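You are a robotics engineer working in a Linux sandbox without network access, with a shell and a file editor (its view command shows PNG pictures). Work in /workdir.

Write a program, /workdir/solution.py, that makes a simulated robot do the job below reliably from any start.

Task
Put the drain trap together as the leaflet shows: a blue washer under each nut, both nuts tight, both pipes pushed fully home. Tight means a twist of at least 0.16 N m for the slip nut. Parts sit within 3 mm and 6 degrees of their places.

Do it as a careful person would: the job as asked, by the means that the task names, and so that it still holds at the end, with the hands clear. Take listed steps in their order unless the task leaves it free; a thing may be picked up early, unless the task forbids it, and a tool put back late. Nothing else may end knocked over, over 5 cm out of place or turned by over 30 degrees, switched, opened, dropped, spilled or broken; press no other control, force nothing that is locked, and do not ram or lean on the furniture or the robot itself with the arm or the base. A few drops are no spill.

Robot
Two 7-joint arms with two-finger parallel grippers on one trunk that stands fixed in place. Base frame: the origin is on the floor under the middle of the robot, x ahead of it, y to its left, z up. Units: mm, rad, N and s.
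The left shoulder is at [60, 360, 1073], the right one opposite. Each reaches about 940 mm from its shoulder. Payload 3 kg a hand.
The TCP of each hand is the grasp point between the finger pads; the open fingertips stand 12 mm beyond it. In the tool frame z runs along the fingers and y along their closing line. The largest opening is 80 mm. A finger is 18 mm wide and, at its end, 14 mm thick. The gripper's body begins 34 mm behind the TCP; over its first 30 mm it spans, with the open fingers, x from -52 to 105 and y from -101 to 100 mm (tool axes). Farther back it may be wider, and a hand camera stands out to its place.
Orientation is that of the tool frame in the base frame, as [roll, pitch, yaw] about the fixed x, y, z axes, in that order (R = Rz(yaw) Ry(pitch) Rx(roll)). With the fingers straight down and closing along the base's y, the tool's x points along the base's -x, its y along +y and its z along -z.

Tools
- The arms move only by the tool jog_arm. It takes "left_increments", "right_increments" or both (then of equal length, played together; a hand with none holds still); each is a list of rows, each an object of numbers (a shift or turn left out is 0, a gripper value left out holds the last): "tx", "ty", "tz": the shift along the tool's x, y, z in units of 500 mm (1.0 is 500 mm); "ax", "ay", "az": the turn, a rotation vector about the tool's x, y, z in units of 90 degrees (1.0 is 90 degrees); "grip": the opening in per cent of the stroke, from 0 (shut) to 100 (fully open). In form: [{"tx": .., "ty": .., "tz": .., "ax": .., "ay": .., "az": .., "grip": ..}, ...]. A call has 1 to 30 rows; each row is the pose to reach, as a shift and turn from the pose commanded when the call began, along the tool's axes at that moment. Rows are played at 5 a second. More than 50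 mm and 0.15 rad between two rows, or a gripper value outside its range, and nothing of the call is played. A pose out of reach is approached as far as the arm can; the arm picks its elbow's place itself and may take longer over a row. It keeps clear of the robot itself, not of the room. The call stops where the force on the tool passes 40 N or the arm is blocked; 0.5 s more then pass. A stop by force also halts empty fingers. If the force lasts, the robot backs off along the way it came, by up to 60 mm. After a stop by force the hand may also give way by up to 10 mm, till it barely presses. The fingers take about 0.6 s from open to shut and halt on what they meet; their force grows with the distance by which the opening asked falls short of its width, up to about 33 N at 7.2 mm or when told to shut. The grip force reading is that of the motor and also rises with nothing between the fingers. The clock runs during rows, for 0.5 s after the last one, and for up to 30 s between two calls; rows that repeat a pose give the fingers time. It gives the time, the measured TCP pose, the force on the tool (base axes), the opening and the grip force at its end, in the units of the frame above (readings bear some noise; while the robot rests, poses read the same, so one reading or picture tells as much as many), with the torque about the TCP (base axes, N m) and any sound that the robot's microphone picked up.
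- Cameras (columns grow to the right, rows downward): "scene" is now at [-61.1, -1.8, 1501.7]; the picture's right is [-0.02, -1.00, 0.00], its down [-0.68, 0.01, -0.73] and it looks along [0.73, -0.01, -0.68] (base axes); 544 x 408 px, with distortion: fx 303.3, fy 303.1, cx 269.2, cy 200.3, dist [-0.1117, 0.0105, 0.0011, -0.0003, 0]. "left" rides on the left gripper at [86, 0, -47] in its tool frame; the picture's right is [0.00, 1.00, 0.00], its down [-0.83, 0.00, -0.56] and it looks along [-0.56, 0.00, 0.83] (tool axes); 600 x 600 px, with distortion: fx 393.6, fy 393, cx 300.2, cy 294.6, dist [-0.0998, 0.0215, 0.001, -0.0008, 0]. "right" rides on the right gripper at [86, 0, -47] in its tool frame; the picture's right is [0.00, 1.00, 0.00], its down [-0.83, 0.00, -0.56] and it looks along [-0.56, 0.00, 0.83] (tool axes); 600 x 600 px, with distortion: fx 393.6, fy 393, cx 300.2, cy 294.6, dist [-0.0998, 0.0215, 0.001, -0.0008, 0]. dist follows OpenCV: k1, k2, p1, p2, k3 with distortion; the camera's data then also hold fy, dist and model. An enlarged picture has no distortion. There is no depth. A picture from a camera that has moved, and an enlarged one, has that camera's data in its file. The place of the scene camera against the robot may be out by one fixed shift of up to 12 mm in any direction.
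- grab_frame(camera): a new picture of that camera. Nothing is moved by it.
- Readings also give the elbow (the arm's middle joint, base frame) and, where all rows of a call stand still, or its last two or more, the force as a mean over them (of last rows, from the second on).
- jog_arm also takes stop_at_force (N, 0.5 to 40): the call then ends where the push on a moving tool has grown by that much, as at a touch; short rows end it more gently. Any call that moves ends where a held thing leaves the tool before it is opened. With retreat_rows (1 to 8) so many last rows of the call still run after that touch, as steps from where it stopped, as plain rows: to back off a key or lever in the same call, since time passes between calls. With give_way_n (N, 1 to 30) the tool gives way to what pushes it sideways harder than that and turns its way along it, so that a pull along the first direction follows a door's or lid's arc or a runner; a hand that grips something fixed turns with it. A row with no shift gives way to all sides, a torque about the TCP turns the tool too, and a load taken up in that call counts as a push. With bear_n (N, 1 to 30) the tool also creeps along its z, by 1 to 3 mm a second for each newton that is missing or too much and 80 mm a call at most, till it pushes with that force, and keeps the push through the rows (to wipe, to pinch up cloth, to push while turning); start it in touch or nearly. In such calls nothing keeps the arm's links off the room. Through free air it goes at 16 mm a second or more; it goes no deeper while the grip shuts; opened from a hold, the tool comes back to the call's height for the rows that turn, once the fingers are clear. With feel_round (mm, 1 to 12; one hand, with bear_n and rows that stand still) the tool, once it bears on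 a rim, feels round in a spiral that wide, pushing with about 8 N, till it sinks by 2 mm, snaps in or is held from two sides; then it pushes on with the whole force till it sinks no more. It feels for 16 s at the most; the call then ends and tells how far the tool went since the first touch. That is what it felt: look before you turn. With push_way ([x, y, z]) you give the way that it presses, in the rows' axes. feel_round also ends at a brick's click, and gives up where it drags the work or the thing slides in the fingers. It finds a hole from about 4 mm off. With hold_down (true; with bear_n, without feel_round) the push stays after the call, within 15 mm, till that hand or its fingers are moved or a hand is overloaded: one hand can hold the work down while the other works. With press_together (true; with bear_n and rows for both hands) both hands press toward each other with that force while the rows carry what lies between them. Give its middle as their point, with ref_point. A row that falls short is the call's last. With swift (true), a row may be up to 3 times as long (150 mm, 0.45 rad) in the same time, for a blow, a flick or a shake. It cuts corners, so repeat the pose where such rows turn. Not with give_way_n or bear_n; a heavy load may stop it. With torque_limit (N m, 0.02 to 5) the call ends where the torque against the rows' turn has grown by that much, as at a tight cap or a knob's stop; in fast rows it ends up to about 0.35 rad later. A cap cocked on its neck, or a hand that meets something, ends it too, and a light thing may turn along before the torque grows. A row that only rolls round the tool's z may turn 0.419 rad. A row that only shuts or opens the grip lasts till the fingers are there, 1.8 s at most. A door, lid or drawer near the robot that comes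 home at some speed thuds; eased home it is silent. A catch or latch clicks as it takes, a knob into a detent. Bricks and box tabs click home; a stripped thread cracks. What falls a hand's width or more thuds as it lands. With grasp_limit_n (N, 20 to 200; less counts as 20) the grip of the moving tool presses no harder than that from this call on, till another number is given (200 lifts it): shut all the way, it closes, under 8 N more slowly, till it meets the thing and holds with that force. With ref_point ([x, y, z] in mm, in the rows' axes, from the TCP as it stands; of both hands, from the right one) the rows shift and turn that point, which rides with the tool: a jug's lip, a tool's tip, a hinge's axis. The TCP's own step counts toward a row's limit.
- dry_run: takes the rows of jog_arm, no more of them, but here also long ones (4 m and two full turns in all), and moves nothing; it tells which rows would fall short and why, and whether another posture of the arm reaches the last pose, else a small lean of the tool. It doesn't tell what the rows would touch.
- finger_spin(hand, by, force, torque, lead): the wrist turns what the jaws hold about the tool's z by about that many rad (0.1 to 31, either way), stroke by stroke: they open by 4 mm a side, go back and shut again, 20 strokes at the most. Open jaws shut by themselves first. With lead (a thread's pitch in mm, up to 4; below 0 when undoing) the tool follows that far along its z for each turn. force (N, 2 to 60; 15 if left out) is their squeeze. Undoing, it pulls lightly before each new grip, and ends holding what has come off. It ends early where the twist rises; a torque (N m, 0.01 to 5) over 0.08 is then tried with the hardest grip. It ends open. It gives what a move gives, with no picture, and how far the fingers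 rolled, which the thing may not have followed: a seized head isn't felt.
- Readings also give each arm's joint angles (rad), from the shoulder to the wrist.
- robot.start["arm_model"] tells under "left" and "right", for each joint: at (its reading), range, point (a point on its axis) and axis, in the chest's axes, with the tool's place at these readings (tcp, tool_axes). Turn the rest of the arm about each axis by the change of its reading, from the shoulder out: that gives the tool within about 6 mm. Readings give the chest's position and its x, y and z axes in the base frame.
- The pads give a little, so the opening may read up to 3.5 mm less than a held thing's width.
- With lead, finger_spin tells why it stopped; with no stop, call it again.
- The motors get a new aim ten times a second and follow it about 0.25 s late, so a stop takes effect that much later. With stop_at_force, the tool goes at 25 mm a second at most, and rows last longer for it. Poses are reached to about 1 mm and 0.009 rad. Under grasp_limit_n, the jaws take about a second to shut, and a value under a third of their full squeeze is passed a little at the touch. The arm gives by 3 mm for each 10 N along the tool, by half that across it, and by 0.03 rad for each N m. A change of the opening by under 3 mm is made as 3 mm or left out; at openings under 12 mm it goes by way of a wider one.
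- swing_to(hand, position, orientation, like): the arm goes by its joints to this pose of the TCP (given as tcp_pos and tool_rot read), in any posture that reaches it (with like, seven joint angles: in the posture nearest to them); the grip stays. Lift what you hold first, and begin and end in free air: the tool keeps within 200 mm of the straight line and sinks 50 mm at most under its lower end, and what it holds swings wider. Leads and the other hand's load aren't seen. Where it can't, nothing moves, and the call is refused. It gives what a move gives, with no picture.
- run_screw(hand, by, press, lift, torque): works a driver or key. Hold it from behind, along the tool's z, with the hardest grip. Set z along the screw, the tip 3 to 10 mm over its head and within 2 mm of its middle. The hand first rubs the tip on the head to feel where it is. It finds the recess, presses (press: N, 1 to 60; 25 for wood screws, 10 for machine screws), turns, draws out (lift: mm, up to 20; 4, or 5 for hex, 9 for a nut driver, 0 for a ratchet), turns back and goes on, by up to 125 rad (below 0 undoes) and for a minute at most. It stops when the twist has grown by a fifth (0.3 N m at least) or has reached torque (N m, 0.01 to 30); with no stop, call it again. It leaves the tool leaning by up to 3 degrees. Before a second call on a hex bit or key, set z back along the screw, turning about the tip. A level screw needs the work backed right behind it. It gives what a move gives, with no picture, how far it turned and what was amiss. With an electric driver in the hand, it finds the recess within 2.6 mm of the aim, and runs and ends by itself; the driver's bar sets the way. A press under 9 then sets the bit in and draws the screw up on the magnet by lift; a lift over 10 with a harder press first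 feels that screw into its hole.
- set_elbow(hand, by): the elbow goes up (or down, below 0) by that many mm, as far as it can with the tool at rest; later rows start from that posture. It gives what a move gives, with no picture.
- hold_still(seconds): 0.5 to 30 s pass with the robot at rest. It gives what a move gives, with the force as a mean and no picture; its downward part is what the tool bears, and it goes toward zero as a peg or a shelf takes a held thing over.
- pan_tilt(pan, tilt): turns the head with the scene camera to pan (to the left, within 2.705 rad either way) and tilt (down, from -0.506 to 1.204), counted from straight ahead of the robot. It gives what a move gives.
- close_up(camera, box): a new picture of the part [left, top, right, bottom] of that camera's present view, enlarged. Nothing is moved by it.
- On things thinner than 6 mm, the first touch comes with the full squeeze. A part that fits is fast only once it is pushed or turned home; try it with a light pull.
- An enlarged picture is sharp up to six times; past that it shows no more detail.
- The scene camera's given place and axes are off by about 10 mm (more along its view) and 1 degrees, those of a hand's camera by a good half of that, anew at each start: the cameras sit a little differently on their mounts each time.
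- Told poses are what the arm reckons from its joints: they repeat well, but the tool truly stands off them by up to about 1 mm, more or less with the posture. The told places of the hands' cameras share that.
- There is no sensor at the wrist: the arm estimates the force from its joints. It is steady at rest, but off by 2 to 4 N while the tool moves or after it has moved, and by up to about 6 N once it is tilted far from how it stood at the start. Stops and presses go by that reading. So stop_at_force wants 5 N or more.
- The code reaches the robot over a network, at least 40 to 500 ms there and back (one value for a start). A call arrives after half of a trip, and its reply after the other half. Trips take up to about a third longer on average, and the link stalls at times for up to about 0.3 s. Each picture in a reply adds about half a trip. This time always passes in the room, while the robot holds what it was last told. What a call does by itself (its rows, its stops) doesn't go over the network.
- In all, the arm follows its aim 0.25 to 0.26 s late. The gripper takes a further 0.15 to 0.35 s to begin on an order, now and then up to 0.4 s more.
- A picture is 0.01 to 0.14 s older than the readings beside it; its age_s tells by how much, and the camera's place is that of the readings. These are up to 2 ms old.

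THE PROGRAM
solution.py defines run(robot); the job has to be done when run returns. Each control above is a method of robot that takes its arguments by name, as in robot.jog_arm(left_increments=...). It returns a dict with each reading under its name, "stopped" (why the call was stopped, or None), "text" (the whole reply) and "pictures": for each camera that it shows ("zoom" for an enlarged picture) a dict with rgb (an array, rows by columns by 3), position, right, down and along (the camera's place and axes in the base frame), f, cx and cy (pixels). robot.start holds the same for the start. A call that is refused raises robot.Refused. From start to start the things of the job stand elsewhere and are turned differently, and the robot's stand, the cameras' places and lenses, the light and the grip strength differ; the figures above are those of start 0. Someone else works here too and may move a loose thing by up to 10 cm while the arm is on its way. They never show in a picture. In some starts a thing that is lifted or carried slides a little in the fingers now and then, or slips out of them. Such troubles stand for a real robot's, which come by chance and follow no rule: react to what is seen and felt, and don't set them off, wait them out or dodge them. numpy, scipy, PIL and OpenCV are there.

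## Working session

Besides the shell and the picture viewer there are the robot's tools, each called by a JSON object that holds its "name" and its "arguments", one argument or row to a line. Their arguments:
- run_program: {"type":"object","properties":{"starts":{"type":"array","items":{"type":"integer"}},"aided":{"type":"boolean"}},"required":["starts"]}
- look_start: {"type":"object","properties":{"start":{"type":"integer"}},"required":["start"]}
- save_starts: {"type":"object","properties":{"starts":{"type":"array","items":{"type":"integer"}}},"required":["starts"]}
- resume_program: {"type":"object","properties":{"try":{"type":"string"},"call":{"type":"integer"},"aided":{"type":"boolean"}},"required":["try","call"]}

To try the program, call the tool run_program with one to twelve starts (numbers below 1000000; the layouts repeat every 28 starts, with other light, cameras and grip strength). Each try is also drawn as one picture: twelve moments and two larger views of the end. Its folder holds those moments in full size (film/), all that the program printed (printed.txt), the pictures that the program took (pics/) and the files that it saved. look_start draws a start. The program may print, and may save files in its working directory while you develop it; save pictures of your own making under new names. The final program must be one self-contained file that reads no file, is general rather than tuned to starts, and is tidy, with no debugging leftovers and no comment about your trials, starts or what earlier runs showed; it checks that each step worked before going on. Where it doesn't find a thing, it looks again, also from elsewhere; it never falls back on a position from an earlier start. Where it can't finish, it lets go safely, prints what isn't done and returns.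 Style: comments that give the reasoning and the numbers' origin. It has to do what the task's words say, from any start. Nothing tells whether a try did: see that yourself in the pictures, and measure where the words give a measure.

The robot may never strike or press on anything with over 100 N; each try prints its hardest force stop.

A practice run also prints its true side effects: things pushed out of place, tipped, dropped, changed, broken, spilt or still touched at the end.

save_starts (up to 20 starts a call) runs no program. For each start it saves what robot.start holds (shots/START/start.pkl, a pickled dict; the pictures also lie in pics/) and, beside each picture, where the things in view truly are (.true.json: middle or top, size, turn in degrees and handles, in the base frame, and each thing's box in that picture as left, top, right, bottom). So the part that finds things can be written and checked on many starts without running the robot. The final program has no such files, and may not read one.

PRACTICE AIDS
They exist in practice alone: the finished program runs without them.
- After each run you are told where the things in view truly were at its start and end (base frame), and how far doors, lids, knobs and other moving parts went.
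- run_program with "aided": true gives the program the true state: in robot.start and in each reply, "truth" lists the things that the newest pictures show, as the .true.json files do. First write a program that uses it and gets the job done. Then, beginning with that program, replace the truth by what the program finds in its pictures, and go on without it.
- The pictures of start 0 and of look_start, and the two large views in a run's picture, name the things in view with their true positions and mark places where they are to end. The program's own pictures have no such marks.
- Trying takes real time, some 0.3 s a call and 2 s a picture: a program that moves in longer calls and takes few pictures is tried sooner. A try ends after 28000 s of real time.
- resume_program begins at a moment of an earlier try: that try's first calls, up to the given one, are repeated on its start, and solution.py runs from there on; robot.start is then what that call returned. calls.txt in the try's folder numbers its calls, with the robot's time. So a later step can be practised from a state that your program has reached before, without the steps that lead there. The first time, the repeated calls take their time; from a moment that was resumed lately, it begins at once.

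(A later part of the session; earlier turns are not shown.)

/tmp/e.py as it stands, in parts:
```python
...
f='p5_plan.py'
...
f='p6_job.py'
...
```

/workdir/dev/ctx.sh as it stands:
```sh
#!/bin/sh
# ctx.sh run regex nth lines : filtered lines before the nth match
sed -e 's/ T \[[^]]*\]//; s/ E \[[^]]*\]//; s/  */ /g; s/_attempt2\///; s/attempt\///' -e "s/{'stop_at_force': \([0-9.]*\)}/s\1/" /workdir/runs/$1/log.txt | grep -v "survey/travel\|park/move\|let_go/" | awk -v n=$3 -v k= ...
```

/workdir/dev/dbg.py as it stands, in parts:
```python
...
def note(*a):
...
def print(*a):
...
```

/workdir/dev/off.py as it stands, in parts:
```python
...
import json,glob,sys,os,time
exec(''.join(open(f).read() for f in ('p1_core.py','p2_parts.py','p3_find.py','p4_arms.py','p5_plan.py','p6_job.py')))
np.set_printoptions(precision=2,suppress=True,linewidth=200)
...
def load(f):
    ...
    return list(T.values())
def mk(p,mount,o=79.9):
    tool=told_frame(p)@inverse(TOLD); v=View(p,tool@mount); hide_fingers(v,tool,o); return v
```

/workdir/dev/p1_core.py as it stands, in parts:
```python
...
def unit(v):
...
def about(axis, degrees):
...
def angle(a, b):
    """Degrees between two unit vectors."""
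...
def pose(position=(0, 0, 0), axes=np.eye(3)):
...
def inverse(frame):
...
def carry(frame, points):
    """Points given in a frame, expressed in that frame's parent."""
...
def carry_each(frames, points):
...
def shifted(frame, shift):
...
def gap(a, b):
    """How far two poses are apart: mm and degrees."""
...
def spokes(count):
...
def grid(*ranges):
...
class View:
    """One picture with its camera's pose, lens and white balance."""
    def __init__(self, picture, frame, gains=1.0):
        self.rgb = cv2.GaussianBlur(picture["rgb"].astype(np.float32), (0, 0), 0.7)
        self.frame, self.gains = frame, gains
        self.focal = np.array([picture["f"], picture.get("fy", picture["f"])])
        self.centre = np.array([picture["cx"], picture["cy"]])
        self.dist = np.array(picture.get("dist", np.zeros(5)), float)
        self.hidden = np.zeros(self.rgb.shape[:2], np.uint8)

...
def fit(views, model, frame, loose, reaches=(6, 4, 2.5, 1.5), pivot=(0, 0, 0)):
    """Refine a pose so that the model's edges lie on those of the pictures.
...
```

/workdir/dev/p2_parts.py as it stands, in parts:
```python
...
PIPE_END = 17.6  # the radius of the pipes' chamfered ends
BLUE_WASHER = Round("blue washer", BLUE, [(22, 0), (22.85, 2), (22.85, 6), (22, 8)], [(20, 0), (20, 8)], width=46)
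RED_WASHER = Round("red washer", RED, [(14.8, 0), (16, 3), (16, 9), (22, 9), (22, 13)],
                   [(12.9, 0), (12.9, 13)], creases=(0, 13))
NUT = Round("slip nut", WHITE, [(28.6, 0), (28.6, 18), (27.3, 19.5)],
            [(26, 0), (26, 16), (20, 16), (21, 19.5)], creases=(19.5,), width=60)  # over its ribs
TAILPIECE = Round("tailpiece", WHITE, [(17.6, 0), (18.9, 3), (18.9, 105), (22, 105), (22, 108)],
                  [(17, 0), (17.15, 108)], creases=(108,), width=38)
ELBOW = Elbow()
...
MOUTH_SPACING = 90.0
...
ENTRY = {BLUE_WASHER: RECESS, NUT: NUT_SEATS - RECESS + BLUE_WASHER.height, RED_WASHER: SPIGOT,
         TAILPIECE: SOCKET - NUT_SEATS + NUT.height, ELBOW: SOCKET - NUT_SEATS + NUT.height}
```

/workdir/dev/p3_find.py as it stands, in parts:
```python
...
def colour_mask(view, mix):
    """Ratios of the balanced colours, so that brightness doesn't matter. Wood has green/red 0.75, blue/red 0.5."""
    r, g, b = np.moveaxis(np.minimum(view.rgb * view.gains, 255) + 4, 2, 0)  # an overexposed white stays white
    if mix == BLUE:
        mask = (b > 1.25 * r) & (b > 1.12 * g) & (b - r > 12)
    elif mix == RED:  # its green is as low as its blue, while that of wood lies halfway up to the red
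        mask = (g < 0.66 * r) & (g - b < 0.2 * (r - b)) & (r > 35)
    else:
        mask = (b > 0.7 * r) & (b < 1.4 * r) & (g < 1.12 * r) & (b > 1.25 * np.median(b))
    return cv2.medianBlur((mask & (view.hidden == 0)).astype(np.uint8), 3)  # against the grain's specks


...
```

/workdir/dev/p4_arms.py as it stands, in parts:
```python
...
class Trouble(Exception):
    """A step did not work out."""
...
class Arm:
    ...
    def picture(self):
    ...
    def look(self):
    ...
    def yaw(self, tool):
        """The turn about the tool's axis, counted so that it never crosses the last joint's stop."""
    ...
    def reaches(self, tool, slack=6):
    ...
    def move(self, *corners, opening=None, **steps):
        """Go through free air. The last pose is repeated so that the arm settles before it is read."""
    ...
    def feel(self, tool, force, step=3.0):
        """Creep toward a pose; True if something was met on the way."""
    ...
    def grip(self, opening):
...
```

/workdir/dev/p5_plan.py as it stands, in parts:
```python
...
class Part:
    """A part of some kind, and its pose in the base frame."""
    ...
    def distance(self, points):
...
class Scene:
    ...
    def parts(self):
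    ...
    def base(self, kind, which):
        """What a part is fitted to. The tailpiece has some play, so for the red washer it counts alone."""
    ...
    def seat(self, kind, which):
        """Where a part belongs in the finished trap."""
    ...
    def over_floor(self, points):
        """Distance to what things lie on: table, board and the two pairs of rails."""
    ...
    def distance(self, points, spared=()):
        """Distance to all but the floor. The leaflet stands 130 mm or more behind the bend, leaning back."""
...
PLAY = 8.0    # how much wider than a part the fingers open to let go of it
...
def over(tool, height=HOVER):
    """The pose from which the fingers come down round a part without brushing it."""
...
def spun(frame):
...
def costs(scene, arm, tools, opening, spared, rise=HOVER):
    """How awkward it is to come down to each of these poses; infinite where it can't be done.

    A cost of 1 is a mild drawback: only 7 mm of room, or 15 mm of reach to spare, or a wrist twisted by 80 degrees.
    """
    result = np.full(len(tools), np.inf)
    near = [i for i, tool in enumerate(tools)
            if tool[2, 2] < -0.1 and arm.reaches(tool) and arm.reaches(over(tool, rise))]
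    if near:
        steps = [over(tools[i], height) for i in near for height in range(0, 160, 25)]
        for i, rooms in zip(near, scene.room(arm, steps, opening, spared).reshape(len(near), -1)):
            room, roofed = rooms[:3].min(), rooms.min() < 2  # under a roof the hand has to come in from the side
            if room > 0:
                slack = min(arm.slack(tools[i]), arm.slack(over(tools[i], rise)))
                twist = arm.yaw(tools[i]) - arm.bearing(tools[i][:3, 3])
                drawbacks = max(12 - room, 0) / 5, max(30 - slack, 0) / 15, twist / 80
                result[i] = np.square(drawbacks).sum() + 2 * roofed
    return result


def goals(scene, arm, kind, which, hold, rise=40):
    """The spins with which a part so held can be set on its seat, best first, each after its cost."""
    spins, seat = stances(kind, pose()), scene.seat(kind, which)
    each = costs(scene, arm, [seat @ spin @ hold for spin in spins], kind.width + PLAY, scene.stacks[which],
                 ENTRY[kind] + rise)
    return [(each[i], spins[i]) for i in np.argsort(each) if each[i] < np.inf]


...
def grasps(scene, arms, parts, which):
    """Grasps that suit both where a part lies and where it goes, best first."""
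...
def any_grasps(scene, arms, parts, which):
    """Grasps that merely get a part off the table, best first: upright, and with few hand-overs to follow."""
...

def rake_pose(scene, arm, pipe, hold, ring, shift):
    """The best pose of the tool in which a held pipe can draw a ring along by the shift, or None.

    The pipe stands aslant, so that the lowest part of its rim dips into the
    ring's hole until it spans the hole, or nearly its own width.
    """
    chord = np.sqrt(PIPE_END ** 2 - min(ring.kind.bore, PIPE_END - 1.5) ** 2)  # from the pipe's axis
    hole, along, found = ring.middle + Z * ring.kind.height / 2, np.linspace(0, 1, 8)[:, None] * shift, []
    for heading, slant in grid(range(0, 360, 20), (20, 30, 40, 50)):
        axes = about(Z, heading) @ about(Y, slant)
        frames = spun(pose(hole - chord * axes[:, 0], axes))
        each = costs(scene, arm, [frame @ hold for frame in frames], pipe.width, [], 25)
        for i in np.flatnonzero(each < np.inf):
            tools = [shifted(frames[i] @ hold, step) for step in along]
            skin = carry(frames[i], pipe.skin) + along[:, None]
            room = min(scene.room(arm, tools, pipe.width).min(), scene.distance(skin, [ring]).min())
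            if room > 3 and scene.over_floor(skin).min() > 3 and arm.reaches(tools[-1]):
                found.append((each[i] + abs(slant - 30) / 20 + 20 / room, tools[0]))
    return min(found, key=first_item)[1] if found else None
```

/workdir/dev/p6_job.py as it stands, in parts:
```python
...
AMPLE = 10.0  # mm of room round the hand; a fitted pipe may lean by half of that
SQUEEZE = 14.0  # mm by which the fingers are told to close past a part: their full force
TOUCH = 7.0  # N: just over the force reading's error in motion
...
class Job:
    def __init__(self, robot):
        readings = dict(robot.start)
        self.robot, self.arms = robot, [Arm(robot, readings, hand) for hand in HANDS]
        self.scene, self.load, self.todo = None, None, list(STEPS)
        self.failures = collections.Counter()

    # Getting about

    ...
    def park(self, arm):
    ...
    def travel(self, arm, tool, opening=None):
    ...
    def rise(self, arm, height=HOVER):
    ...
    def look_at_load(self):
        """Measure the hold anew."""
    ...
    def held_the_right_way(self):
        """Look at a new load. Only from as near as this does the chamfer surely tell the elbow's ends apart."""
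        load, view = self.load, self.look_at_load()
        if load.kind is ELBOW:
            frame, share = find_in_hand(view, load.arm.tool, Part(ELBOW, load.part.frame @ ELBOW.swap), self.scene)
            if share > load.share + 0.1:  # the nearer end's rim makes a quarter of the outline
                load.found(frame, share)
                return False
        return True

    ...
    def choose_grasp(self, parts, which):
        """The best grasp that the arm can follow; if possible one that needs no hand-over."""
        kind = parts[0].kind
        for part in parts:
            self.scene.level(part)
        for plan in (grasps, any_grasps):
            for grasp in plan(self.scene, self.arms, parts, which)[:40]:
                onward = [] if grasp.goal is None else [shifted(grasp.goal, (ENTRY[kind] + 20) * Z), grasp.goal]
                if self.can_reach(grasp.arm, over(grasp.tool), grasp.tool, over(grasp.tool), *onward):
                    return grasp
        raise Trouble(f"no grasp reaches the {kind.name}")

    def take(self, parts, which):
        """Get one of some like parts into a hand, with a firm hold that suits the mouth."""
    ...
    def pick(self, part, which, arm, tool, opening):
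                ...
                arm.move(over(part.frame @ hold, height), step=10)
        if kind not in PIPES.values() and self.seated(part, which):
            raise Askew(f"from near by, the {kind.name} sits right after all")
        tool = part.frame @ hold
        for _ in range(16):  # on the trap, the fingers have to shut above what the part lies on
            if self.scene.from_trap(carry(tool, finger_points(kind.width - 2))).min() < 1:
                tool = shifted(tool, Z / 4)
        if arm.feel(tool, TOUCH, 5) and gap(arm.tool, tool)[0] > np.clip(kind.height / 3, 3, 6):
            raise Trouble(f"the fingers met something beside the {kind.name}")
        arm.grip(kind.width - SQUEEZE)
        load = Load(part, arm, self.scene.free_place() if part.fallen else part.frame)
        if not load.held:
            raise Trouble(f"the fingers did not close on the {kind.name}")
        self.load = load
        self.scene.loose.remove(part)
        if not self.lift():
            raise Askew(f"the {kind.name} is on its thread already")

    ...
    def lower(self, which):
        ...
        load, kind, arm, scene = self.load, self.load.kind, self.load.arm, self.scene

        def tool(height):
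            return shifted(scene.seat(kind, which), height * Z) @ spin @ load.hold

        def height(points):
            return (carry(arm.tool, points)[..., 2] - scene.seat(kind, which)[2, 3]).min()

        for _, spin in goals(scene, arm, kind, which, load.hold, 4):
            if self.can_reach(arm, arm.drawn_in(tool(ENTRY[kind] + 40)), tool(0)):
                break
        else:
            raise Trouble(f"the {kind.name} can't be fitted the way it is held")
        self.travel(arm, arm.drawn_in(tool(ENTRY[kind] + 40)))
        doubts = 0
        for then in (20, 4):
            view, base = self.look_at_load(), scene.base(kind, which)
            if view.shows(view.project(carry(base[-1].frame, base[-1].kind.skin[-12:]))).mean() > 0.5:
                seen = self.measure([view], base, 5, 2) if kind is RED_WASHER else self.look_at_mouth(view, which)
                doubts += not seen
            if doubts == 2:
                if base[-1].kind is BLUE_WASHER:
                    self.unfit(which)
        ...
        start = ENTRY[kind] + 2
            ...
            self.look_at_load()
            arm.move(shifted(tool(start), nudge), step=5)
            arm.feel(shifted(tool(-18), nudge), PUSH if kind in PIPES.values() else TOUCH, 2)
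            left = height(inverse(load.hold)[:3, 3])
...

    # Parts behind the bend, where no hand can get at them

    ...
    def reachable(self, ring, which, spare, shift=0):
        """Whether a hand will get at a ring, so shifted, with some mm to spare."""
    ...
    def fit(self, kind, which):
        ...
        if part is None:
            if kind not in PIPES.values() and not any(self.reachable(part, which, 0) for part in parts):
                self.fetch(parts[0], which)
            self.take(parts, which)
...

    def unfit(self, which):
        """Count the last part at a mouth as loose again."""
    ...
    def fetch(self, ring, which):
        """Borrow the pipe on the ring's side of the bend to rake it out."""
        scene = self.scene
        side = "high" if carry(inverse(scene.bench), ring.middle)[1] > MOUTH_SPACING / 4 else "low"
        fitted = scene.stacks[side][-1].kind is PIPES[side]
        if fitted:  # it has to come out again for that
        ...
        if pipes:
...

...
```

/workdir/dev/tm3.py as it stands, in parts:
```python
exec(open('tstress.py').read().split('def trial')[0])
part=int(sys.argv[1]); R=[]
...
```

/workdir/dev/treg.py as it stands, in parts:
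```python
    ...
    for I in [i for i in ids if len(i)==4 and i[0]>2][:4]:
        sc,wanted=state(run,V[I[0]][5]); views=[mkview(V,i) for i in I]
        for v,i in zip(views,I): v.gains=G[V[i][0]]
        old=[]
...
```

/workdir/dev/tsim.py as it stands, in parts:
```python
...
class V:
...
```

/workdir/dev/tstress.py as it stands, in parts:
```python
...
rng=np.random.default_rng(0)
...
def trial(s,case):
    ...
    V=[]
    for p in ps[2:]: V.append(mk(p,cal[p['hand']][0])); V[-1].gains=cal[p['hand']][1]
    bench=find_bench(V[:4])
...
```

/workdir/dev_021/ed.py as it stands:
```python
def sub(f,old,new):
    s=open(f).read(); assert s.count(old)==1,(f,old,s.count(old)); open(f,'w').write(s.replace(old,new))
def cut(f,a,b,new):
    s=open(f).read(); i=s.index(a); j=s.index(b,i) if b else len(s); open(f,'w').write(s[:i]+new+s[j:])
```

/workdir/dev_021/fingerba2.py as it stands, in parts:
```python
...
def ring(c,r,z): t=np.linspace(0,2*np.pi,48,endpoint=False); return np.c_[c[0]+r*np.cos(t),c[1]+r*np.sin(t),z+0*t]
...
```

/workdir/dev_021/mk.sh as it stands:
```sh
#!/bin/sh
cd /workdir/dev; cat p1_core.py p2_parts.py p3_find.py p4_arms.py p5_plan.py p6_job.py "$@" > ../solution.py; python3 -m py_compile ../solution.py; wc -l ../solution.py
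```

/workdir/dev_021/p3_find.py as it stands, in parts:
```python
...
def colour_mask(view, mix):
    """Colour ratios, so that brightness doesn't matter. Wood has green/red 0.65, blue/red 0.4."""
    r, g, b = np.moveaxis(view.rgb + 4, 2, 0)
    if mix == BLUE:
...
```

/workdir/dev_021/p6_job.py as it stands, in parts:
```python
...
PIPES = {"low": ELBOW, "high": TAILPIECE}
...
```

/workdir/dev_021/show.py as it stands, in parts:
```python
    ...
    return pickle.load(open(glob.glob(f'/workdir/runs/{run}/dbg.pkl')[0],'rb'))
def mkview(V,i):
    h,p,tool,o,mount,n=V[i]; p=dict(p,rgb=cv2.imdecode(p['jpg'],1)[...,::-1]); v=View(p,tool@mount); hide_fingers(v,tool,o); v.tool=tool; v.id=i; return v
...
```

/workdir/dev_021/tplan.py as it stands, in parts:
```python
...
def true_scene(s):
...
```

View /workdir/runs/043_start7/film.png

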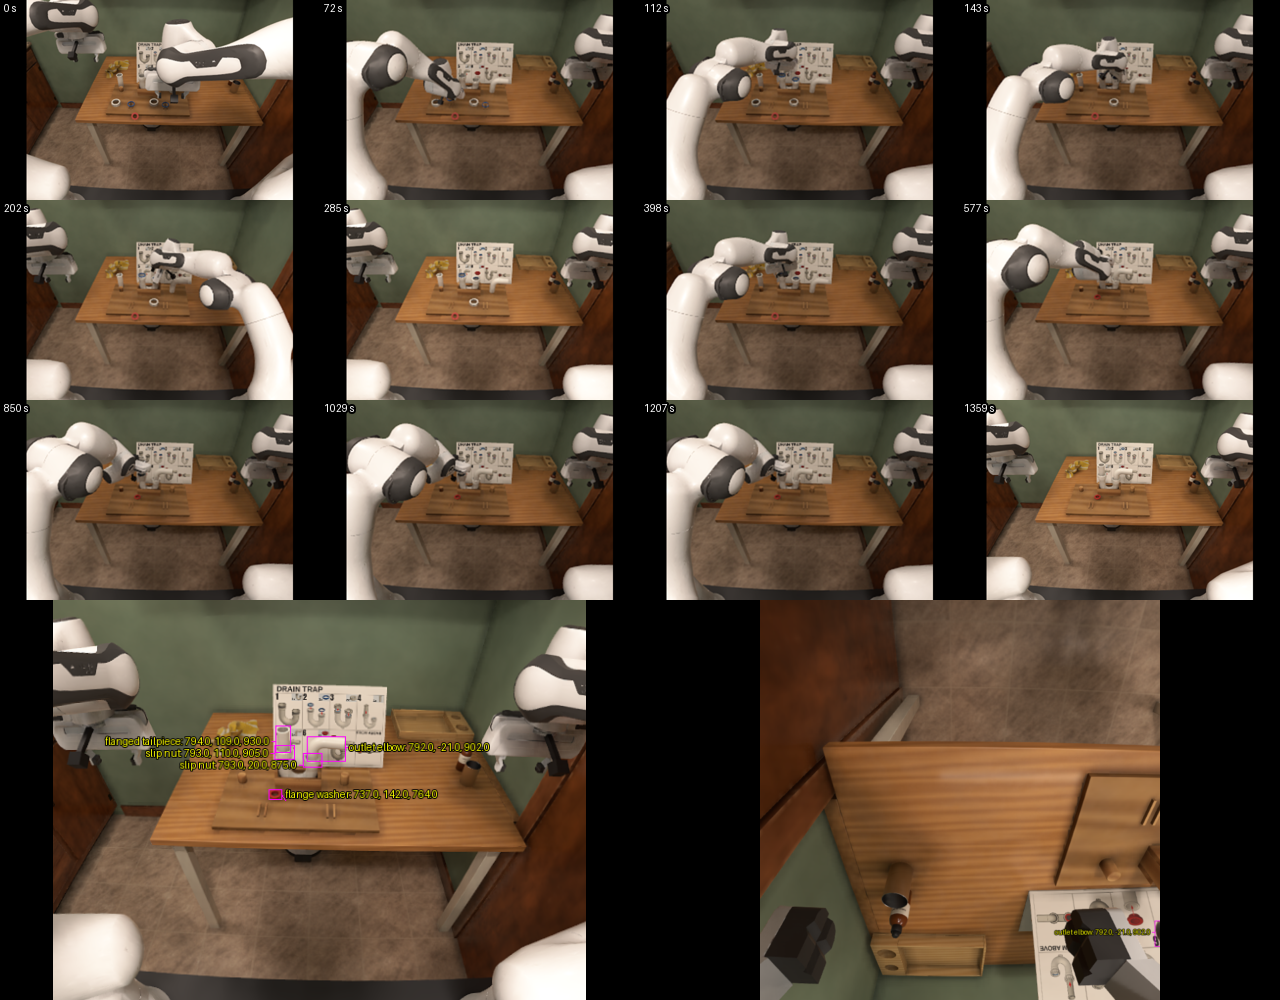

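```bash
cd /workdir/dev; cat tplan.py; cat tdrop.py; cat trake2.py; cat x_drop.py; cat x_inj.py
```

```text
import sys,time
for f in('p1_core','p2_parts','p3_find','p4_arms','p5_plan','util'): exec(open(f+'.py').read())
NAME={'slip washer':BLUE_WASHER,'slip nut':NUT,'flange washer':RED_WASHER,'flanged tailpiece':TAILPIECE,'outlet elbow':ELBOW}
class R: pass
def true_scene(s):
    L={}
    for c in ('scene','left','right'):
        for t in json.load(open(f'../shots/{s}/pics/000_{c}.true.json'))['things']: L[(t['name'],tuple(t['centre']))]=t
    y0=[15,65,65,15,115,65,-85,65,115,-35,15,15,-35,65,15,15,-85,15,65,115,-85,15,-85,15,115,15,15,65][s]
    sc=Scene(pose([793,y0,758]))
    for t in L.values():
        k=NAME.get(t['name'])
        if k in(None,ELBOW,BLUE_WASHER): continue
        A=about(Y,-t['tilt']) if k is not TAILPIECE else about(X,-t['tilt'])
        sc.loose.append(Part(k,pose(np.array(t['centre'])+[0,0,.3]-A@k.middle,A)))
    sc.loose+=[Part(ELBOW,pose([813,y0-159,758],about(Z,-90)@about(Y,3)))]+[Part(BLUE_WASHER,pose([668,y0+d,766])) for d in(-110,110)]
    r=R(); r.start=pickle.load(open(f'../shots/{s}/start.pkl','rb')); rd=dict(r.start)
    return sc,[Arm(r,rd,h) for h in HANDS]
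if __name__=='__main__':
  for s in map(int,sys.argv[1:]):
    sc,arms=true_scene(s); t0=time.time(); line=f'{s:2d}'
    for kind,which,rise in((BLUE_WASHER,'low',45),(BLUE_WASHER,'high',45),(NUT,'low',55),(NUT,'high',55),(TAILPIECE,'high',75),(ELBOW,'low',75),(RED_WASHER,'high',50)):
        G=[(g[0],p) for p in sc.loose if p.kind is kind for g in [grasps(sc,arms,p,sc.seat(kind,which),sc.stacks[which],rise)] if g]
        if G:
            (c,a,tool,o),p=min(G,key=lambda e:e[0][0]); line+=f' | {a.hand[0]} {c:.0f} y{a.yaw(tool):.0f} l{angle(tool[:3,2],-Z):.0f}'
        else: line+=' | NONE'; p=[p for p in sc.loose if p.kind is kind][0]
        sc.loose.remove(p); p.frame=sc.seat(kind,which); sc.stacks[which].append(p)
        if kind is NUT:
            c,a,h,sp,d=strokes(sc,arms,which)[0]; line+=f' [{a.hand[0]} {c:.0f} y{(sp+90)%360-180} d{d} l{angle(h[:3,2],-Z):.0f} z{h[2,3]:.0f}]'
    print(line,f'{time.time()-t0:.0f}s',flush=True)
exec(open('tsim.py').read().split("if __name__=='__main__':\n    for")[0])
def dropped(s,kind,which,seed,flip=True):
    rng=np.random.default_rng(seed)
    def ch(J):
        sc=J.scene
        if hasattr(J,'done'):
            if ('fit',kind,which) not in J.todo: raise Trouble('')
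            return
        J.done=1
        while J.todo[0]!=('fit',kind,which):
            a,k,w=J.todo.pop(0)
            if a=='fit': p=[p for p in sc.loose if p.kind is k][0]; sc.loose.remove(p); p.frame=sc.seat(k,w); sc.stacks[w].append(p)
        ps=[p for p in sc.loose if p.kind is kind]; p=ps[0]; sc.loose=[q for q in sc.loose if q.kind is not kind and q.kind is not RED_WASHER]
        while 1:
            yr=(-250,-60) if kind is ELBOW else (40,250) if kind is TAILPIECE else (-220,220)
            at=np.r_[rng.uniform(-170,60),rng.uniform(*yr),0]; yaw=rng.uniform(0,360)
            A=about(Z,yaw)@about(X,rng.choice([90,-90]) if kind in PIPES.values() else rng.choice([180,180,180,90]) if flip else 0)
            f=pose(carry(sc.bench,at)-A@kind.middle,A); f=shifted(f,Z*(758.1-carry(f,kind.skin)[:,2].min()+(1.4 if kind is ELBOW else .65 if abs(f[2,2])<.5 else 0)))
            sk=carry(f,kind.skin)
            if sc.distance(sk).min()>0 and sc.over_floor(sk).min()>0: break
        p.frame=f; sc.loose.append(p); LOG.append(f'{kind.name[:4]} seed {seed} {at[:2].round()} y{yaw:.0f} t{angle(f[:3,2],Z):.0f}:')
        for a in J.arms: J.park(a)
    rehearse(s,ch)
K={'e':(ELBOW,'low'),'t':(TAILPIECE,'high'),'n':(NUT,'low'),'N':(NUT,'high'),'r':(RED_WASHER,'high'),'b':(BLUE_WASHER,'high')}
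for c in sys.argv[1]:
    for seed in eval(sys.argv[2]): dropped([20,3,4,5][seed%4],*K[c],seed,len(sys.argv)<4)
exec(open('tplan.py').read().split("if __name__")[0])
from scipy.optimize import differential_evolution
for s in map(int,sys.argv[1:]):
  for H,nuts in((60,0),(80,0),(60,1),(80,1)):
    sc,arms=true_scene(s); a=arms[1]
    ring=max([p for p in sc.loose if p.kind in(NUT,RED_WASHER)],key=lambda p:p.middle[0])
    sc.loose=[]
    for w in('low','high'): sc.stacks[w].append(Part(NUT,sc.seat(NUT,w)))
    if nuts: sc.stacks['high'].append(Part(TAILPIECE,sc.seat(TAILPIECE,'high')))
    hole=ring.middle+6.5*Z; sh=np.array([860,-60,hole[2]])-hole
    def tl(x):
        axes=about(Z,x[0])@about(Y,x[1]); fr=pose(hole-12*axes[:,0],axes)@pose(axes=about(Z,x[2]-x[0]))
        return fr,fr@pipe_hold(np.array([H,0,97.]),about(X,x[4])@attitude(180,x[3]))
    def f(x):
        fr,t=tl(x)
        return -min(sc.room(a,[t,shifted(t,25*Z)]+[shifted(t,sh*k) for k in(.2,.4,.6,1)],38).min(),a.slack(t)-6,150-abs(a.roll(t)),sc.distance(carry(fr,ELBOW.skin)+np.linspace(0,1,6)[:,None,None]*sh).min()-1)
    r=differential_evolution(f,[(150,330),(15,50),(170,330),(15,45),(-45,45)],maxiter=40,popsize=15,seed=1,polish=False); t=tl(r.x)[1]
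    print(s,H,nuts,round(-r.fun,1),r.x,t[:3,3],t[:3,2],round(a.yaw(t)),round(a.slack(t)),sc.room(a,[shifted(t,d*sh) for d in np.linspace(0,1,7)],38),flush=True)
def _xrun(self):
    import json
    self.survey(self.first_look())
    for arm in self.arms: self.park(arm)
    rng=np.random.default_rng(int(abs(self.robot.start['pictures']['left']['f'])*1000))
    out=[]
    for arm in self.arms:
        for which in ('low',):
            for lean in (-80,-70,-60,-50,50,60,70,80):
                line=''
                for yaw in range(-180,180,20):
                    t=pipe_hold(self.scene.seat(ELBOW,which)[:3,3]+60*Z,attitude(yaw,lean))
                    ok=arm.can_follow(shifted(t,80*Z),t); line+=('#' if arm.reaches(t) else '+') if ok else ('x' if arm.reaches(t) else '.')
                    if not ok and arm.reaches(t): out.append((arm.hand,lean,yaw,_D['dry'][:200]))
                note('MAP',arm.hand[0],'%4d'%lean,line)
    pickle.dump(out,open('dry.pkl','wb'))
    for kind,which in ((TAILPIECE,'high'),(ELBOW,'low'),(RED_WASHER,'high'),(NUT,'high'),(NUT,'low'),(BLUE_WASHER,'high')):
        try:
            self.pick([p for p in self.scene.loose if p.kind is kind],which)
            L=self.load; arm=L.arm; spins=stances(kind,pose()); sc=self.scene
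            each=costs(sc,arm,[sc.seat(kind,which)@s@L.hold for s in spins],kind.width+PLAY,sc.stacks[which],ENTRY[kind]+4)
            end=arm.drawn_in(shifted(sc.seat(kind,which),(ENTRY[kind]+40)*Z)@spins[each.argmin()]@L.hold)
            self.make_room(arm,end)
            tools=arm.route(sc.way(arm,end,arm.opening,L.skin))[:28]; k=rng.integers(1,len(tools)+1)
            arm.play(arm.rows(tools[:max(k-3,0)])+arm.rows(tools[max(k-3,0):k],kind.width+6))
            self.load=None; arm.grip(STROKE); self.rise(arm,80); self.park(arm); self.robot.hold_still(seconds=4)
            note('DROP',kind.name,k,len(tools)); arm.call('grab_frame',camera='scene')
            self.survey()
        except (Trouble,self.robot.Refused) as e:
            print(e); self.let_go(); self.survey()
Job.run=_xrun
# practice only: let a part fall once on its way, to exercise the recovery
_travel=Job.travel
def _xtravel(self,arm,tool,opening=None):
    if not hasattr(self,'xs'):
        self.rng=np.random.default_rng(int(self.robot.start['pictures']['left']['rgb'].astype(int).sum()))
        self.xs=[ELBOW]+[TAILPIECE][:int(self.rng.integers(3)==0)]
    L=self.load
    if L and L.kind in self.xs and traceback.extract_stack()[-2].name=='lower':
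        self.xs.remove(L.kind); self.make_room(arm,tool)
        tools=arm.route(self.scene.way(arm,tool,arm.opening,L.skin))[:28]; k=min(self.rng.integers(3,11 if L.kind is ELBOW else 16),len(tools))
        note('DROP',L.kind.name,k,len(tools))
        arm.play(arm.rows(tools[:max(k-3,0)])+arm.rows(tools[max(k-3,0):k],L.kind.width+6)); arm.grip(L.kind.width+8); self.robot.hold_still(seconds=2)
        raise Trouble('(let fall on purpose: '+L.kind.name+')')
    return _travel(self,arm,tool,opening)
Job.travel=_xtravel
```

```bash
cd /workdir/dev; export OMP_NUM_THREADS=1; cat > tmap.py <<'E'
exec(open('tsim.py').read().split("if __name__=='__main__':\n    for")[0])
def staged(s,kind,which):
    sc,arms=true_scene(s); J=Job(arms[0].robot); J.scene=sc; J.robot.Refused=KeyError
    for a in J.arms: a.job=J
    while J.todo[0]!=('fit',kind,which):
        a,k,w=J.todo.pop(0)
        if a=='fit': p=[p for p in sc.loose if p.kind is k][0]; sc.loose.remove(p); p.frame=sc.seat(k,w); sc.stacks[w].append(p)
    sc.loose=[q for q in sc.loose if q.kind is ELBOW]
    for a in J.arms: J.park(a)
    return J
def ring_at(J,kind,x,y,flip):
    A=about(X,180*flip); f=pose(carry(J.scene.bench,[x,y,kind.height/2+.1])-A@kind.middle,A); sk=carry(f,kind.skin)
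    return Part(kind,f) if J.scene.distance(sk).min()>-.5 and J.scene.over_floor(sk).min()>0 else None
K={'n':(NUT,'low'),'N':(NUT,'high'),'r':(RED_WASHER,'high'),'b':(BLUE_WASHER,'high')}
if __name__=='__main__':
  for a in sys.argv[1:]:
    s,c,flip=a.split(':'); kind,which=K[c]; J=staged(int(s),kind,which); print(a)
    for x in (60,0,-30,-34-kind.radius,-44-kind.radius,-54-kind.radius):
        line=''
        for y in range(-150,151,25):
            r=ring_at(J,kind,x,y,int(flip)); line+=' ' if r is None else '.' if J.reachable(r,which,0) else 'o' if not r.fallen and any_grasps(J.scene,J.arms,[r],which) else 'X'
        print('%4d'%x,line,flush=True)
E
timeout 560 python3 tmap.py 7:r:0 7:b:0 7:N:0 7:r:1 > o1.txt & timeout 560 python3 tmap.py 20:r:0 20:b:0 20:N:0 3:N:1 > o2.txt; wait; cat o1.txt o2.txt
```

```text
7:r:0
  60 XXXXXXXXXXX..
   0  X         ..
 -30 ..         ..
 -56 ...XXX.XXX...
 -66 .............
 -76 .  .......  .
7:b:0
  60  XXXXXXXXXXX.
   0  X         ..
 -30 .X         ..
 -56 ...XXX.XXX...
 -66 ....X...X....
 -76 .  .......  .
7:N:0
  60  XX       X..
   0            ..
 -30 ..         ..
 -62 .............
 -72 .  .......  .
 -82 .  .......  .
7:r:1
  60 XXXXXXXXXXXX.
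   0  X         ..
 -30 .X         ..
 -56 ...XXXXXXX...
 -66 ....X...X....
 -76 .  .......  .
20:r:0
  60 XXXXXXXXXXXX.
   0  X         ..
 -30 ..         ..
 -56 ...XXX.XXX...
 -66 .............
 -76 .  .......  .
20:b:0
  60  XXXXXXXXXXXX
   0  X         ..
 -30 .X         ..
 -56 ...XXX.XXX...
 -66 ....X...X....
 -76 .  .......  .
20:N:0
  60  XX       XX.
   0            ..
 -30 ..         ..
 -62 .............
 -72 .  .......  .
 -82 .  .......  .
3:N:1
  60  XX       XX.
   0            ..
 -30 ..         ..
 -62 ...XXXXXXX...
 -72 .  .X...X.  .
 -82 .  .......  .
```

```bash
cd /workdir/dev; export OMP_NUM_THREADS=1; cat > tmap2.py <<'E'
exec(open('tmap.py').read().split("if __name__=='__main__':\n  for a")[0])
J=staged(7,RED_WASHER,'high'); r=ring_at(J,RED_WASHER,-56,76,0); J.scene.loose.append(r); J.unfit('high'); p=J.scene.loose[-1]
for cost,_,arm,tool,o,goal in grasps(J.scene,J.arms,[p],'high')[:3]: print(cost,arm.hand,arm.yaw(tool),angle(tool[:3,2],-Z))
J.take([p],'high'); print(LOG); load=J.load; skin=carry(r.frame,r.kind.skin)
for shift in ([-25,0,0],[-25,30,0],[-60,0,0],[0,60,0],[-25,60,0]):
    shift=np.array(shift,float); pull=shift+15*unit(shift); t=time.time()
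    print(shift,J.scene.distance(skin+np.linspace(.1,1,15)[:,None,None]*pull,[r]).min(),[J.reachable(r,'high',a,shift) for a in (0,5,10)],rake_pose(J.scene,load.arm,load.kind,load.hold,r,pull) is not None,time.time()-t)
E
python3 tmap2.py; ./ctx.sh 043_start7 "take.pick.travel.move l .791.8" 1 8 250
```

```text
['tly-20t50/50', 'try191t75/130', 'tly-29t99/10']
[-25.   0.   0.] 4.749631821640492 [True, True, True] False 7.120066165924072
[-25.  30.   0.] 4.209908421137243 [True, True, True] False 5.745402812957764
[-60.   0.   0.] 8.249631821640492 [True, True, True] False 5.416788816452026
[ 0. 60.  0.] 0.7496318216404916 [True, True, True] False 5.468543767929077
[-25.  60.   0.] 3.826554898563586 [True, True, True] False 5.473602771759033
 TRUE flange washer [579.0, 140.0, 805.0] yaw 79.0 tilt 43 [782.0, 828.0]
 fit 70 view 58 red_washer [583.57 141.1 799.84] d [0.3 0.17 0.38] axis [-39.17 0.99] yaw -0.2 share 0.96
 fit 71 view 58 red_washer [583.73 141.09 799.82] d [0.47 0.17 0.36] axis [-39.31 1.03] yaw -0.3 share 0.97
 240 533.7 insert/lower/travel/move l [698.2, 124.9, 987.7] y45.1 t13.8 F [-2.6, 1.2, -0.1] o 30.1 0.0 STOP stopped in row 14 (left hand): the held thing left the tool; the commanded pose is now the measured one ['heard: thud']
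 TRUE flange washer [737.0, 142.0, 764.0] yaw 113.0 tilt 0 [758.0, 771.0]
PRINT the left hand did not get through: stopped in row 14 (left hand): the held thing left the tool; the commanded pose is now the measured one
find_parts [59, 60, 61, 62] 11s
 red washer [737.85 140.43 762.15] [-0. 0. 1.]
 253 576.5 take/pick/travel/move l [791.8, 111.6, 1012.8] y-20.3 t50.0 F [-0.5, 2.3, 1.8] o 54.1 0.0 
```

```bash
cd /workdir/dev; export OMP_NUM_THREADS=1; python3 - <<'E'
from ed import *
sub('p1_core.py','''        self.rgb = cv2.GaussianBlur(picture["rgb"].astype(np.float32), (0, 0), 0.7)
        self.frame, self.gains = frame, gains
''','''        rgb = cv2.GaussianBlur(picture["rgb"].astype(np.float32), (0, 0), 0.7)
        hues = np.clip(rgb * np.float32(gains), 0.1, 255)  # an overexposed white stays white
        self.rgb = hues * (rgb.sum(2) / hues.sum(2))[..., None]  # at the brightness that the picture had
        self.frame = frame
''')
sub('p3_find.py','''np.moveaxis(np.minimum(view.rgb * view.gains, 255) + 4, 2, 0)  # an overexposed white stays white''','''np.moveaxis(view.rgb + 4, 2, 0)''')
sub('p5_plan.py','''    each = costs(scene, arm, [seat @ spin @ hold for spin in spins], kind.width + PLAY, scene.stacks[which],
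                 ENTRY[kind] + rise)
''','''    spared = scene.stacks[which] + [part for part in scene.loose if part.kind is kind]  # it may lie there already
    each = costs(scene, arm, [seat @ spin @ hold for spin in spins], kind.width + PLAY, spared, ENTRY[kind] + rise)
''')
sub('p5_plan.py','''for height in range(0, 160, 25)]''','''for height in (0, 6, 14, 25, 50, 75, 100, 125, 150)]''')
sub('p5_plan.py','''rooms[:3].min()''','''rooms[:5].min()''')
cut('p5_plan.py','def rake_pose(',None,'''def rake_pose(scene, arm, pipe, hold, ring, shift):
    """The best pose of the tool in which a held pipe can draw a ring along by the shift, or None.

    The pipe stands aslant, so that the lowest part of its rim dips into the
    ring's hole until it spans the hole, or nearly its own width. It has 4 mm
    of play there, by which it can keep off a wall that the ring lies against.
    """
    chord = np.sqrt(PIPE_END ** 2 - min(ring.kind.bore, PIPE_END - 1.5) ** 2)  # from the pipe's axis
    hole, along, found = ring.middle + Z * ring.kind.height / 2, np.linspace(0, 1, 8)[:, None] * shift, []
    for heading, slant, lead in grid(range(0, 360, 20), (20, 30, 40, 50), (0, 4)):
        axes = about(Z, heading) @ about(Y, slant)
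        frames = np.array(spun(pose(hole + lead * unit(shift) - chord * axes[:, 0], axes)))
        frames = frames[scene.distance(carry_each(frames, pipe.skin), [ring]).min(1) > 2]
        each = costs(scene, arm, frames @ hold, pipe.width, [], 25)
        for i in np.flatnonzero(each < np.inf):
            tools = [shifted(frames[i] @ hold, step) for step in along]
            skin = carry(frames[i], pipe.skin) + along[:, None]
            room = min(scene.room(arm, tools, pipe.width).min(), scene.distance(skin, [ring]).min())
            if room > 2 and scene.over_floor(skin).min() > 2 and arm.reaches(tools[-1]):
                found.append((each[i] + abs(slant - 30) / 20 + lead / 2 + 20 / room, tools[0]))
    return min(found, key=first_item)[1] if found else None


''')
sub('p6_job.py','''        """Borrow the pipe on the ring's side of the bend to rake it out."""
        scene = self.scene
        side = "high" if carry(inverse(scene.bench), ring.middle)[1] > MOUTH_SPACING / 4 else "low"
''','''        """Borrow a pipe to rake a ring out: the tailpiece, unless the ring lies behind the low mouth."""
        scene = self.scene
        ahead, aside, _ = carry(inverse(scene.bench), ring.middle)
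        side = "low" if ahead > -45 and aside < MOUTH_SPACING / 4 else "high"
''')
sub('p6_job.py','''        self.failures = collections.Counter()
''','''        self.failures = collections.Counter()
        self.balked = []  # the grasps in which the fingers met something on their way down
''')
sub('p6_job.py','''        """The best grasp that the arm can follow; if possible one that needs no hand-over."""
        kind = parts[0].kind
''','''        """The best grasp that the arm can follow; if possible one that needs no hand-over and hasn't failed."""
        def failures(grasp):
            """How often the fingers were balked within their own width of the same places."""
            return sum(gap(tool, grasp.tool)[0] < 12 and abs(tool[:3, 1] @ grasp.tool[:3, 1]) > 0.9
                       for tool in self.balked)

        kind = parts[0].kind
''')
sub('p6_job.py','''for grasp in plan(self.scene, self.arms, parts, which)[:40]:''','''for grasp in sorted(plan(self.scene, self.arms, parts, which), key=failures)[:40]:''')
sub('p6_job.py','''            raise Trouble(f"the fingers met something beside the {kind.name}")
        arm.grip(kind.width - SQUEEZE)''','''            self.balked.append(tool)
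            raise Trouble(f"the fingers met something beside the {kind.name}")
        arm.grip(kind.width - SQUEEZE)''')
sub('p6_job.py','''        self.load = load
        self.scene.loose.remove(part)
''','''        self.load, self.balked = load, []
        self.scene.loose.remove(part)
''')
sub('p6_job.py','''            if kind not in PIPES.values() and not any(self.reachable(part, which, 0) for part in parts):
''','''            spare = AMPLE / 2 * (len(self.balked) > 2)  # it is tighter there than it looks
            if kind not in PIPES.values() and not any(self.reachable(part, which, spare) for part in parts):
''')
sub('p6_job.py','''        for _, spin in goals(scene, arm, kind, which, load.hold, 4):
''','''        def look():
            view = self.look_at_load()
            if angle(load.hold[:3, 2], lean) > 20 or scene.room(arm, [tool(0)], kind.width, scene.fitted)[0] < -3:
                raise Trouble(f"the {kind.name} has slid too far in the fingers")
            return view

        lean = load.hold[:3, 2]
        for _, spin in goals(scene, arm, kind, which, load.hold, 4):
''')
sub('p6_job.py','view, base = self.look_at_load(), scene.base(kind, which)','view, base = look(), scene.base(kind, which)')
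sub('p6_job.py','''            self.look_at_load()
            arm.move(shifted(tool(start), nudge), step=5)''','''            look()
            arm.move(shifted(tool(start), nudge), step=5)''')
sub('p6_job.py','    # Parts behind the bend, where no hand can get at them','    # Rings behind the bend or against its cradle, where no hand can get at them')
E
cat > tmap3.py <<'E'
exec(open('tmap.py').read().split("if __name__=='__main__':\n  for a")[0])
for a in sys.argv[1:]:
  s,c,flip,x,ys=a.split(':'); kind,which=K[c]
  for y in map(int,ys.split(',')):
    J=staged(int(s),kind,which); sc0,_=true_scene(int(s)); LOG.clear(); t=time.time()
    if kind is not RED_WASHER: J.scene.loose+=[p for p in sc0.loose if p.kind is TAILPIECE]
    r=ring_at(J,kind,float(x) if x else -33.7-kind.radius,y,int(flip))
    if r is None: print(a,y,'no room'); continue
    J.scene.loose.append(r)
    try:
        for _ in range(5):
            if ('fit',kind,which) not in J.todo: break
            ac,k,w=st=J.todo[0]
            try: J.fit(k,w); J.todo.remove(st)
            except Askew: LOG.append('ASKEW')
        else: LOG.append('FAIL loop')
    except Trouble as e: LOG.append('FAIL '+str(e))
    print(s,c,flip,x,y,' '.join(LOG),'%.0fs'%(time.time()-t),flush=True)
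E
timeout 560 python3 tmap3.py 7:r:0::76,45,-25,-50,-75 7:b:0::75,50,-50 7:r:1::0,45 > o1.txt 2>&1 & timeout 560 python3 tmap3.py 20:r:0::76,45,-25,-50,-75 20:b:0::75,50,-50 3:N:1::0,50,-50 > o2.txt 2>&1; wait; cat o1.txt o2.txt
```

```text
7 r 0  76 rly-10t25/25 5s
7 r 0  45 tly-20t20/20 rake [-40.   0.   0.] ASKEW rly0t10/10 11s
7 r 0  -25 tly-20t20/20 rake [-40.   0.   0.] ASKEW rly0t10/10 11s
7 r 0  -50 tly-20t20/20 rake [-40.   0.   0.] ASKEW rly0t10/10 10s
7 r 0  -75 tly-20t20/20 rake [-40.   0.   0.] ASKEW rly10t10/10 11s
7 b 0  75 tly-10t20/20 rake [-75.   0.   0.] bly-70t15/15 13s
7 b 0  50 tly-10t20/20 rake [-75.   0.   0.] bly-20t0/0 10s
7 b 0  -50 tly-10t20/20 rake [-75.   0.   0.] bly-30t0/0 10s
7 r 1  0 tly-20t20/20 rake [-75.   0.   0.] ASKEW rly-30t0/180 rry150t100/30 78s
7 r 1  45 tly-20t20/20 rake [-75.   0.   0.] ASKEW rly-20t0/180 rry141t101/30 99s
20 r 0  76 rly-10t25/25 4s
20 r 0  45 try20t20/20 rake [-40.   0.   0.] ASKEW rry0t10/10 9s
20 r 0  -25 try20t20/20 rake [-40.   0.   0.] ASKEW rry0t10/10 9s
20 r 0  -50 try20t20/20 rake [-40.   0.   0.] ASKEW rry0t10/10 9s
20 r 0  -75 try20t20/20 rake [-40.   0.   0.] ASKEW rry30t10/10 8s
20 b 0  75 tly-10t20/20 rake [-75.   0.   0.] bly-70t15/15 13s
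20 b 0  50 tly-10t20/20 rake [-75.   0.   0.] bry30t5/5 11s
20 b 0  -50 tly-10t20/20 rake [-75.   0.   0.] bry20t5/5 10s
3 N 1  0 tly-10t20/20 rake [-35.  42.   0.] sly-30t10/170 sry155t101/20 65s
3 N 1  50 tly-10t20/20 rake [-35.  42.   0.] sly-50t0/180 sry110t100/20 90s
3 N 1  -50 tly-10t20/20 rake [-75.   0.   0.] sly-40t0/180 sry100t100/20 109s
```

```bash
cd /workdir/dev; export OMP_NUM_THREADS=1; python3 - <<'E'
from ed import *
sub('p6_job.py','''            if angle(load.hold[:3, 2], lean) > 20 or scene.room(arm, [tool(0)], kind.width, scene.fitted)[0] < -3:
''','''            if not arm.reaches(tool(0), -3) or scene.room(arm, [tool(ENTRY[kind])], kind.width, scene.fitted)[0] < -3:
''')
sub('p6_job.py','''        lean = load.hold[:3, 2]
''','')
sub('tstress.py',"V.append(mk(p,cal[p['hand']][0])); V[-1].gains=cal[p['hand']][1]","V.append(mk(p,cal[p['hand']][0],gains=cal[p['hand']][1]))")
sub('off.py',"def mk(p,mount,o=79.9):","def mk(p,mount,o=79.9,gains=1.0):")
sub('off.py',"v=View(p,tool@mount)","v=View(p,tool@mount,gains)")
sub('show.py',"def mkview(V,i):","def mkview(V,i,gains=1.0):")
sub('show.py',"v=View(p,tool@mount)","v=View(p,tool@mount,gains)")
sub('treg.py',"""views=[mkview(V,i) for i in I]
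        for v,i in zip(views,I): v.gains=G[V[i][0]]""","views=[mkview(V,i,G[V[i][0]]) for i in I]")
E
grep -n "def mkview" *.py
cat > x_wall.py <<'E'
# practice only: let rings fall against the cradle's front, or onto another ring
_lower=Job.lower
def _xlower(self,which):
    if not hasattr(self,'xs'):
        self.rng=np.random.default_rng(int(self.robot.start['pictures']['left']['rgb'].astype(int).sum()))
        self.xs=[BLUE_WASHER,RED_WASHER]+[NUT][:int(self.rng.integers(3)==0)]; self.xr=True
    L=self.load; sc=self.scene; arm=L.arm
    if L.kind in self.xs:
        self.xs.remove(L.kind); at=carry(sc.bench,[-36-L.kind.radius,self.rng.choice([-1,1])*self.rng.uniform(25,70),0])
    elif L.kind is BLUE_WASHER and self.xr and which=='high':
        self.xr=False; o=min([p for p in sc.loose if p.kind in (NUT,RED_WASHER)],key=lambda p:np.linalg.norm(p.middle-carry(sc.bench,[-120,0,0])))
        at=o.middle*[1,1,0]+Z*(sc.bench[2,3]+20)+(o.kind.radius+self.rng.uniform(5,18))*spokes(12)[self.rng.integers(12)]
    else: return _lower(self,which)
    for h in range(2,120,4):
        tools=[f@L.hold for f in spun(pose(at+h*Z))]; each=costs(sc,arm,tools,L.kind.width+PLAY,[])
        if each.min()<np.inf: break
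    tool=tools[each.argmin()]; self.travel(arm,over(tool)); arm.feel(tool,TOUCH,5); arm.grip(L.kind.width+PLAY); self.rise(arm); note('DROP',L.kind.name,at,h)
    raise Trouble('(let fall on purpose: '+L.kind.name+')')
Job.lower=_xlower
E
timeout 570 python3 tsim.py $(seq 0 2 27) > o1.txt 2>&1 & timeout 570 python3 tsim.py $(seq 1 2 27) > o2.txt 2>&1; wait; sort -n o1.txt o2.txt
```

```text
show.py:6:def mkview(V,i,gains=1.0):
0 bry20t5/5 bly-20t5/5 sry0t10/10 sly-10t5/5 tly-10t20/20 ory90t18/15 rly-10t10/10 31s
1 bly-30t10/10 bly-20t10/10 sly10t10/10 sly-30t20/20 tly-10t20/20 ory91t21/18 rake [ -27. -225.    0.] rry30t30/30 71s
2 bly-20t10/10 bly-30t0/0 sly-10t10/10 sly0t20/20 tly30t10/10 ory91t21/18 rake [   0. -255.    0.] rry30t30/30 75s
3 bry20t5/5 bly-20t5/5 sry20t10/10 sly-10t5/5 tly-10t20/20 ory90t18/15 rly-30t10/10 31s
4 bly-30t5/5 bly-10t0/0 sly-10t5/5 sly10t5/5 tly0t20/20 ory91t21/18 rly-30t0/0 34s
5 bly-20t10/10 bly-30t0/0 sry20t15/15 sly0t26/5 tly-10t20/20 ory91t21/18 rly-20t5/5 48s
6 bry30t0/0 bry20t5/5 sry0t24/5 sry0t15/15 tly-10t20/20 ory90t18/15 rake [  0. -45.   0.] rry0t15/15 64s
7 bly-20t10/10 bly30t0/0 sly-10t10/10 sly-20t0/0 tly-10t20/20 ory91t21/18 rly0t24/20 81s
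8 bly-30t5/5 bly-10t0/0 sry0t20/20 sly0t24/5 tly0t20/20 ory91t21/18 rly-30t5/5 44s
9 bry20t5/5 bly-30t10/10 sry30t5/5 sry10t20/20 tly-20t20/20 ory90t18/15 rly-30t15/15 37s
10 bry20t5/5 bly-20t5/5 sry10t10/10 sly0t21/10 tly90t28/60 ory90t18/15 rly-50t10/10 49s
11 bry20t5/5 bly-40t5/5 sry50t10/10 sry10t20/20 tly-60t20/20 ory90t18/15 rly-30t10/10 34s
12 bry20t5/5 bly-30t10/10 sry10t10/10 sly-20t10/10 tly-10t20/20 ory90t18/15 rly-30t15/15 35s
13 bly-20t10/10 bly-30t0/0 sly-20t10/10 sry40t25/25 tly0t20/20 ory91t21/18 rly0t5/5 36s
14 bry20t5/5 bly-40t5/5 sry10t10/10 sly-10t5/5 tly-20t20/20 ory90t18/15 rly-30t10/10 36s
15 bry40t10/10 bly-30t5/5 sry10t10/10 sly-10t5/5 tly0t20/20 ory90t18/15 rly-30t10/10 31s
16 bry20t0/0 bry-20t5/5 sry10t0/0 sry0t18/10 tly90t28/60 ory90t18/15 rry40t10/10 42s
17 bry20t5/5 bly-20t5/5 sry10t10/10 sly0t20/10 tly-0t20/20 ory90t18/15 rly-171t30/10 81s
18 bly-20t10/10 bly-30t0/0 sly-10t10/10 sly-30t15/15 tly-20t20/20 ory91t21/18 rly-30t5/5 35s
19 bly-30t5/5 bly-10t0/0 sly0t5/5 sly-30t10/10 tly0t20/20 ory91t21/18 rly-20t5/5 26s
20 bry30t0/0 bry20t5/5 sry40t0/0 sry10t10/10 tly-10t20/20 ory90t18/15 rry20t10/10 30s
21 bry20t5/5 bly-20t5/5 sry10t20/20 tly0t20/20 rake [ 0. 75.  0.] sly10t20/20 tly0t20/20 ory90t18/15 rly-10t10/10 54s
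22 bry30t0/0 bry20t5/5 sry40t0/0 sry10t10/10 tly-20t20/20 ory90t18/15 rry171t32/10 71s
```

```bash
cd /workdir/dev; export OMP_NUM_THREADS=1; python3 tsim.py 23 25 27 > o1.txt 2>&1 & python3 tsim.py 24 26 > o2.txt 2>&1; wait; sort -n o1.txt o2.txt; ./mk.sh dbg.py x_cam.py x_wall.py
```

```text
23 bry20t5/5 bly-20t5/5 sry170t20/10 sry10t20/20 tly-10t20/20 ory90t18/15 rly0t15/15 55s
24 bly-30t5/5 bly-10t0/0 sly-10t5/5 sly-20t10/10 tly0t20/20 ory91t21/18 rly-20t0/0 32s
25 bry20t10/10 bly-20t5/5 sry10t10/10 sly-30t5/5 tly-10t20/20 ory90t18/15 rly-20t10/10 34s
26 bry20t5/5 bly-40t15/15 sry10t10/10 sly0t21/10 tly-20t20/20 ory90t18/15 rly-40t10/10 53s
27 bly-30t10/10 bly-30t0/0 sly-10t10/10 sly-30t15/15 tly-10t20/20 ory91t21/18 rake [ -27. -195.    0.] rry40t30/30 55s
2133 ../solution.py
```

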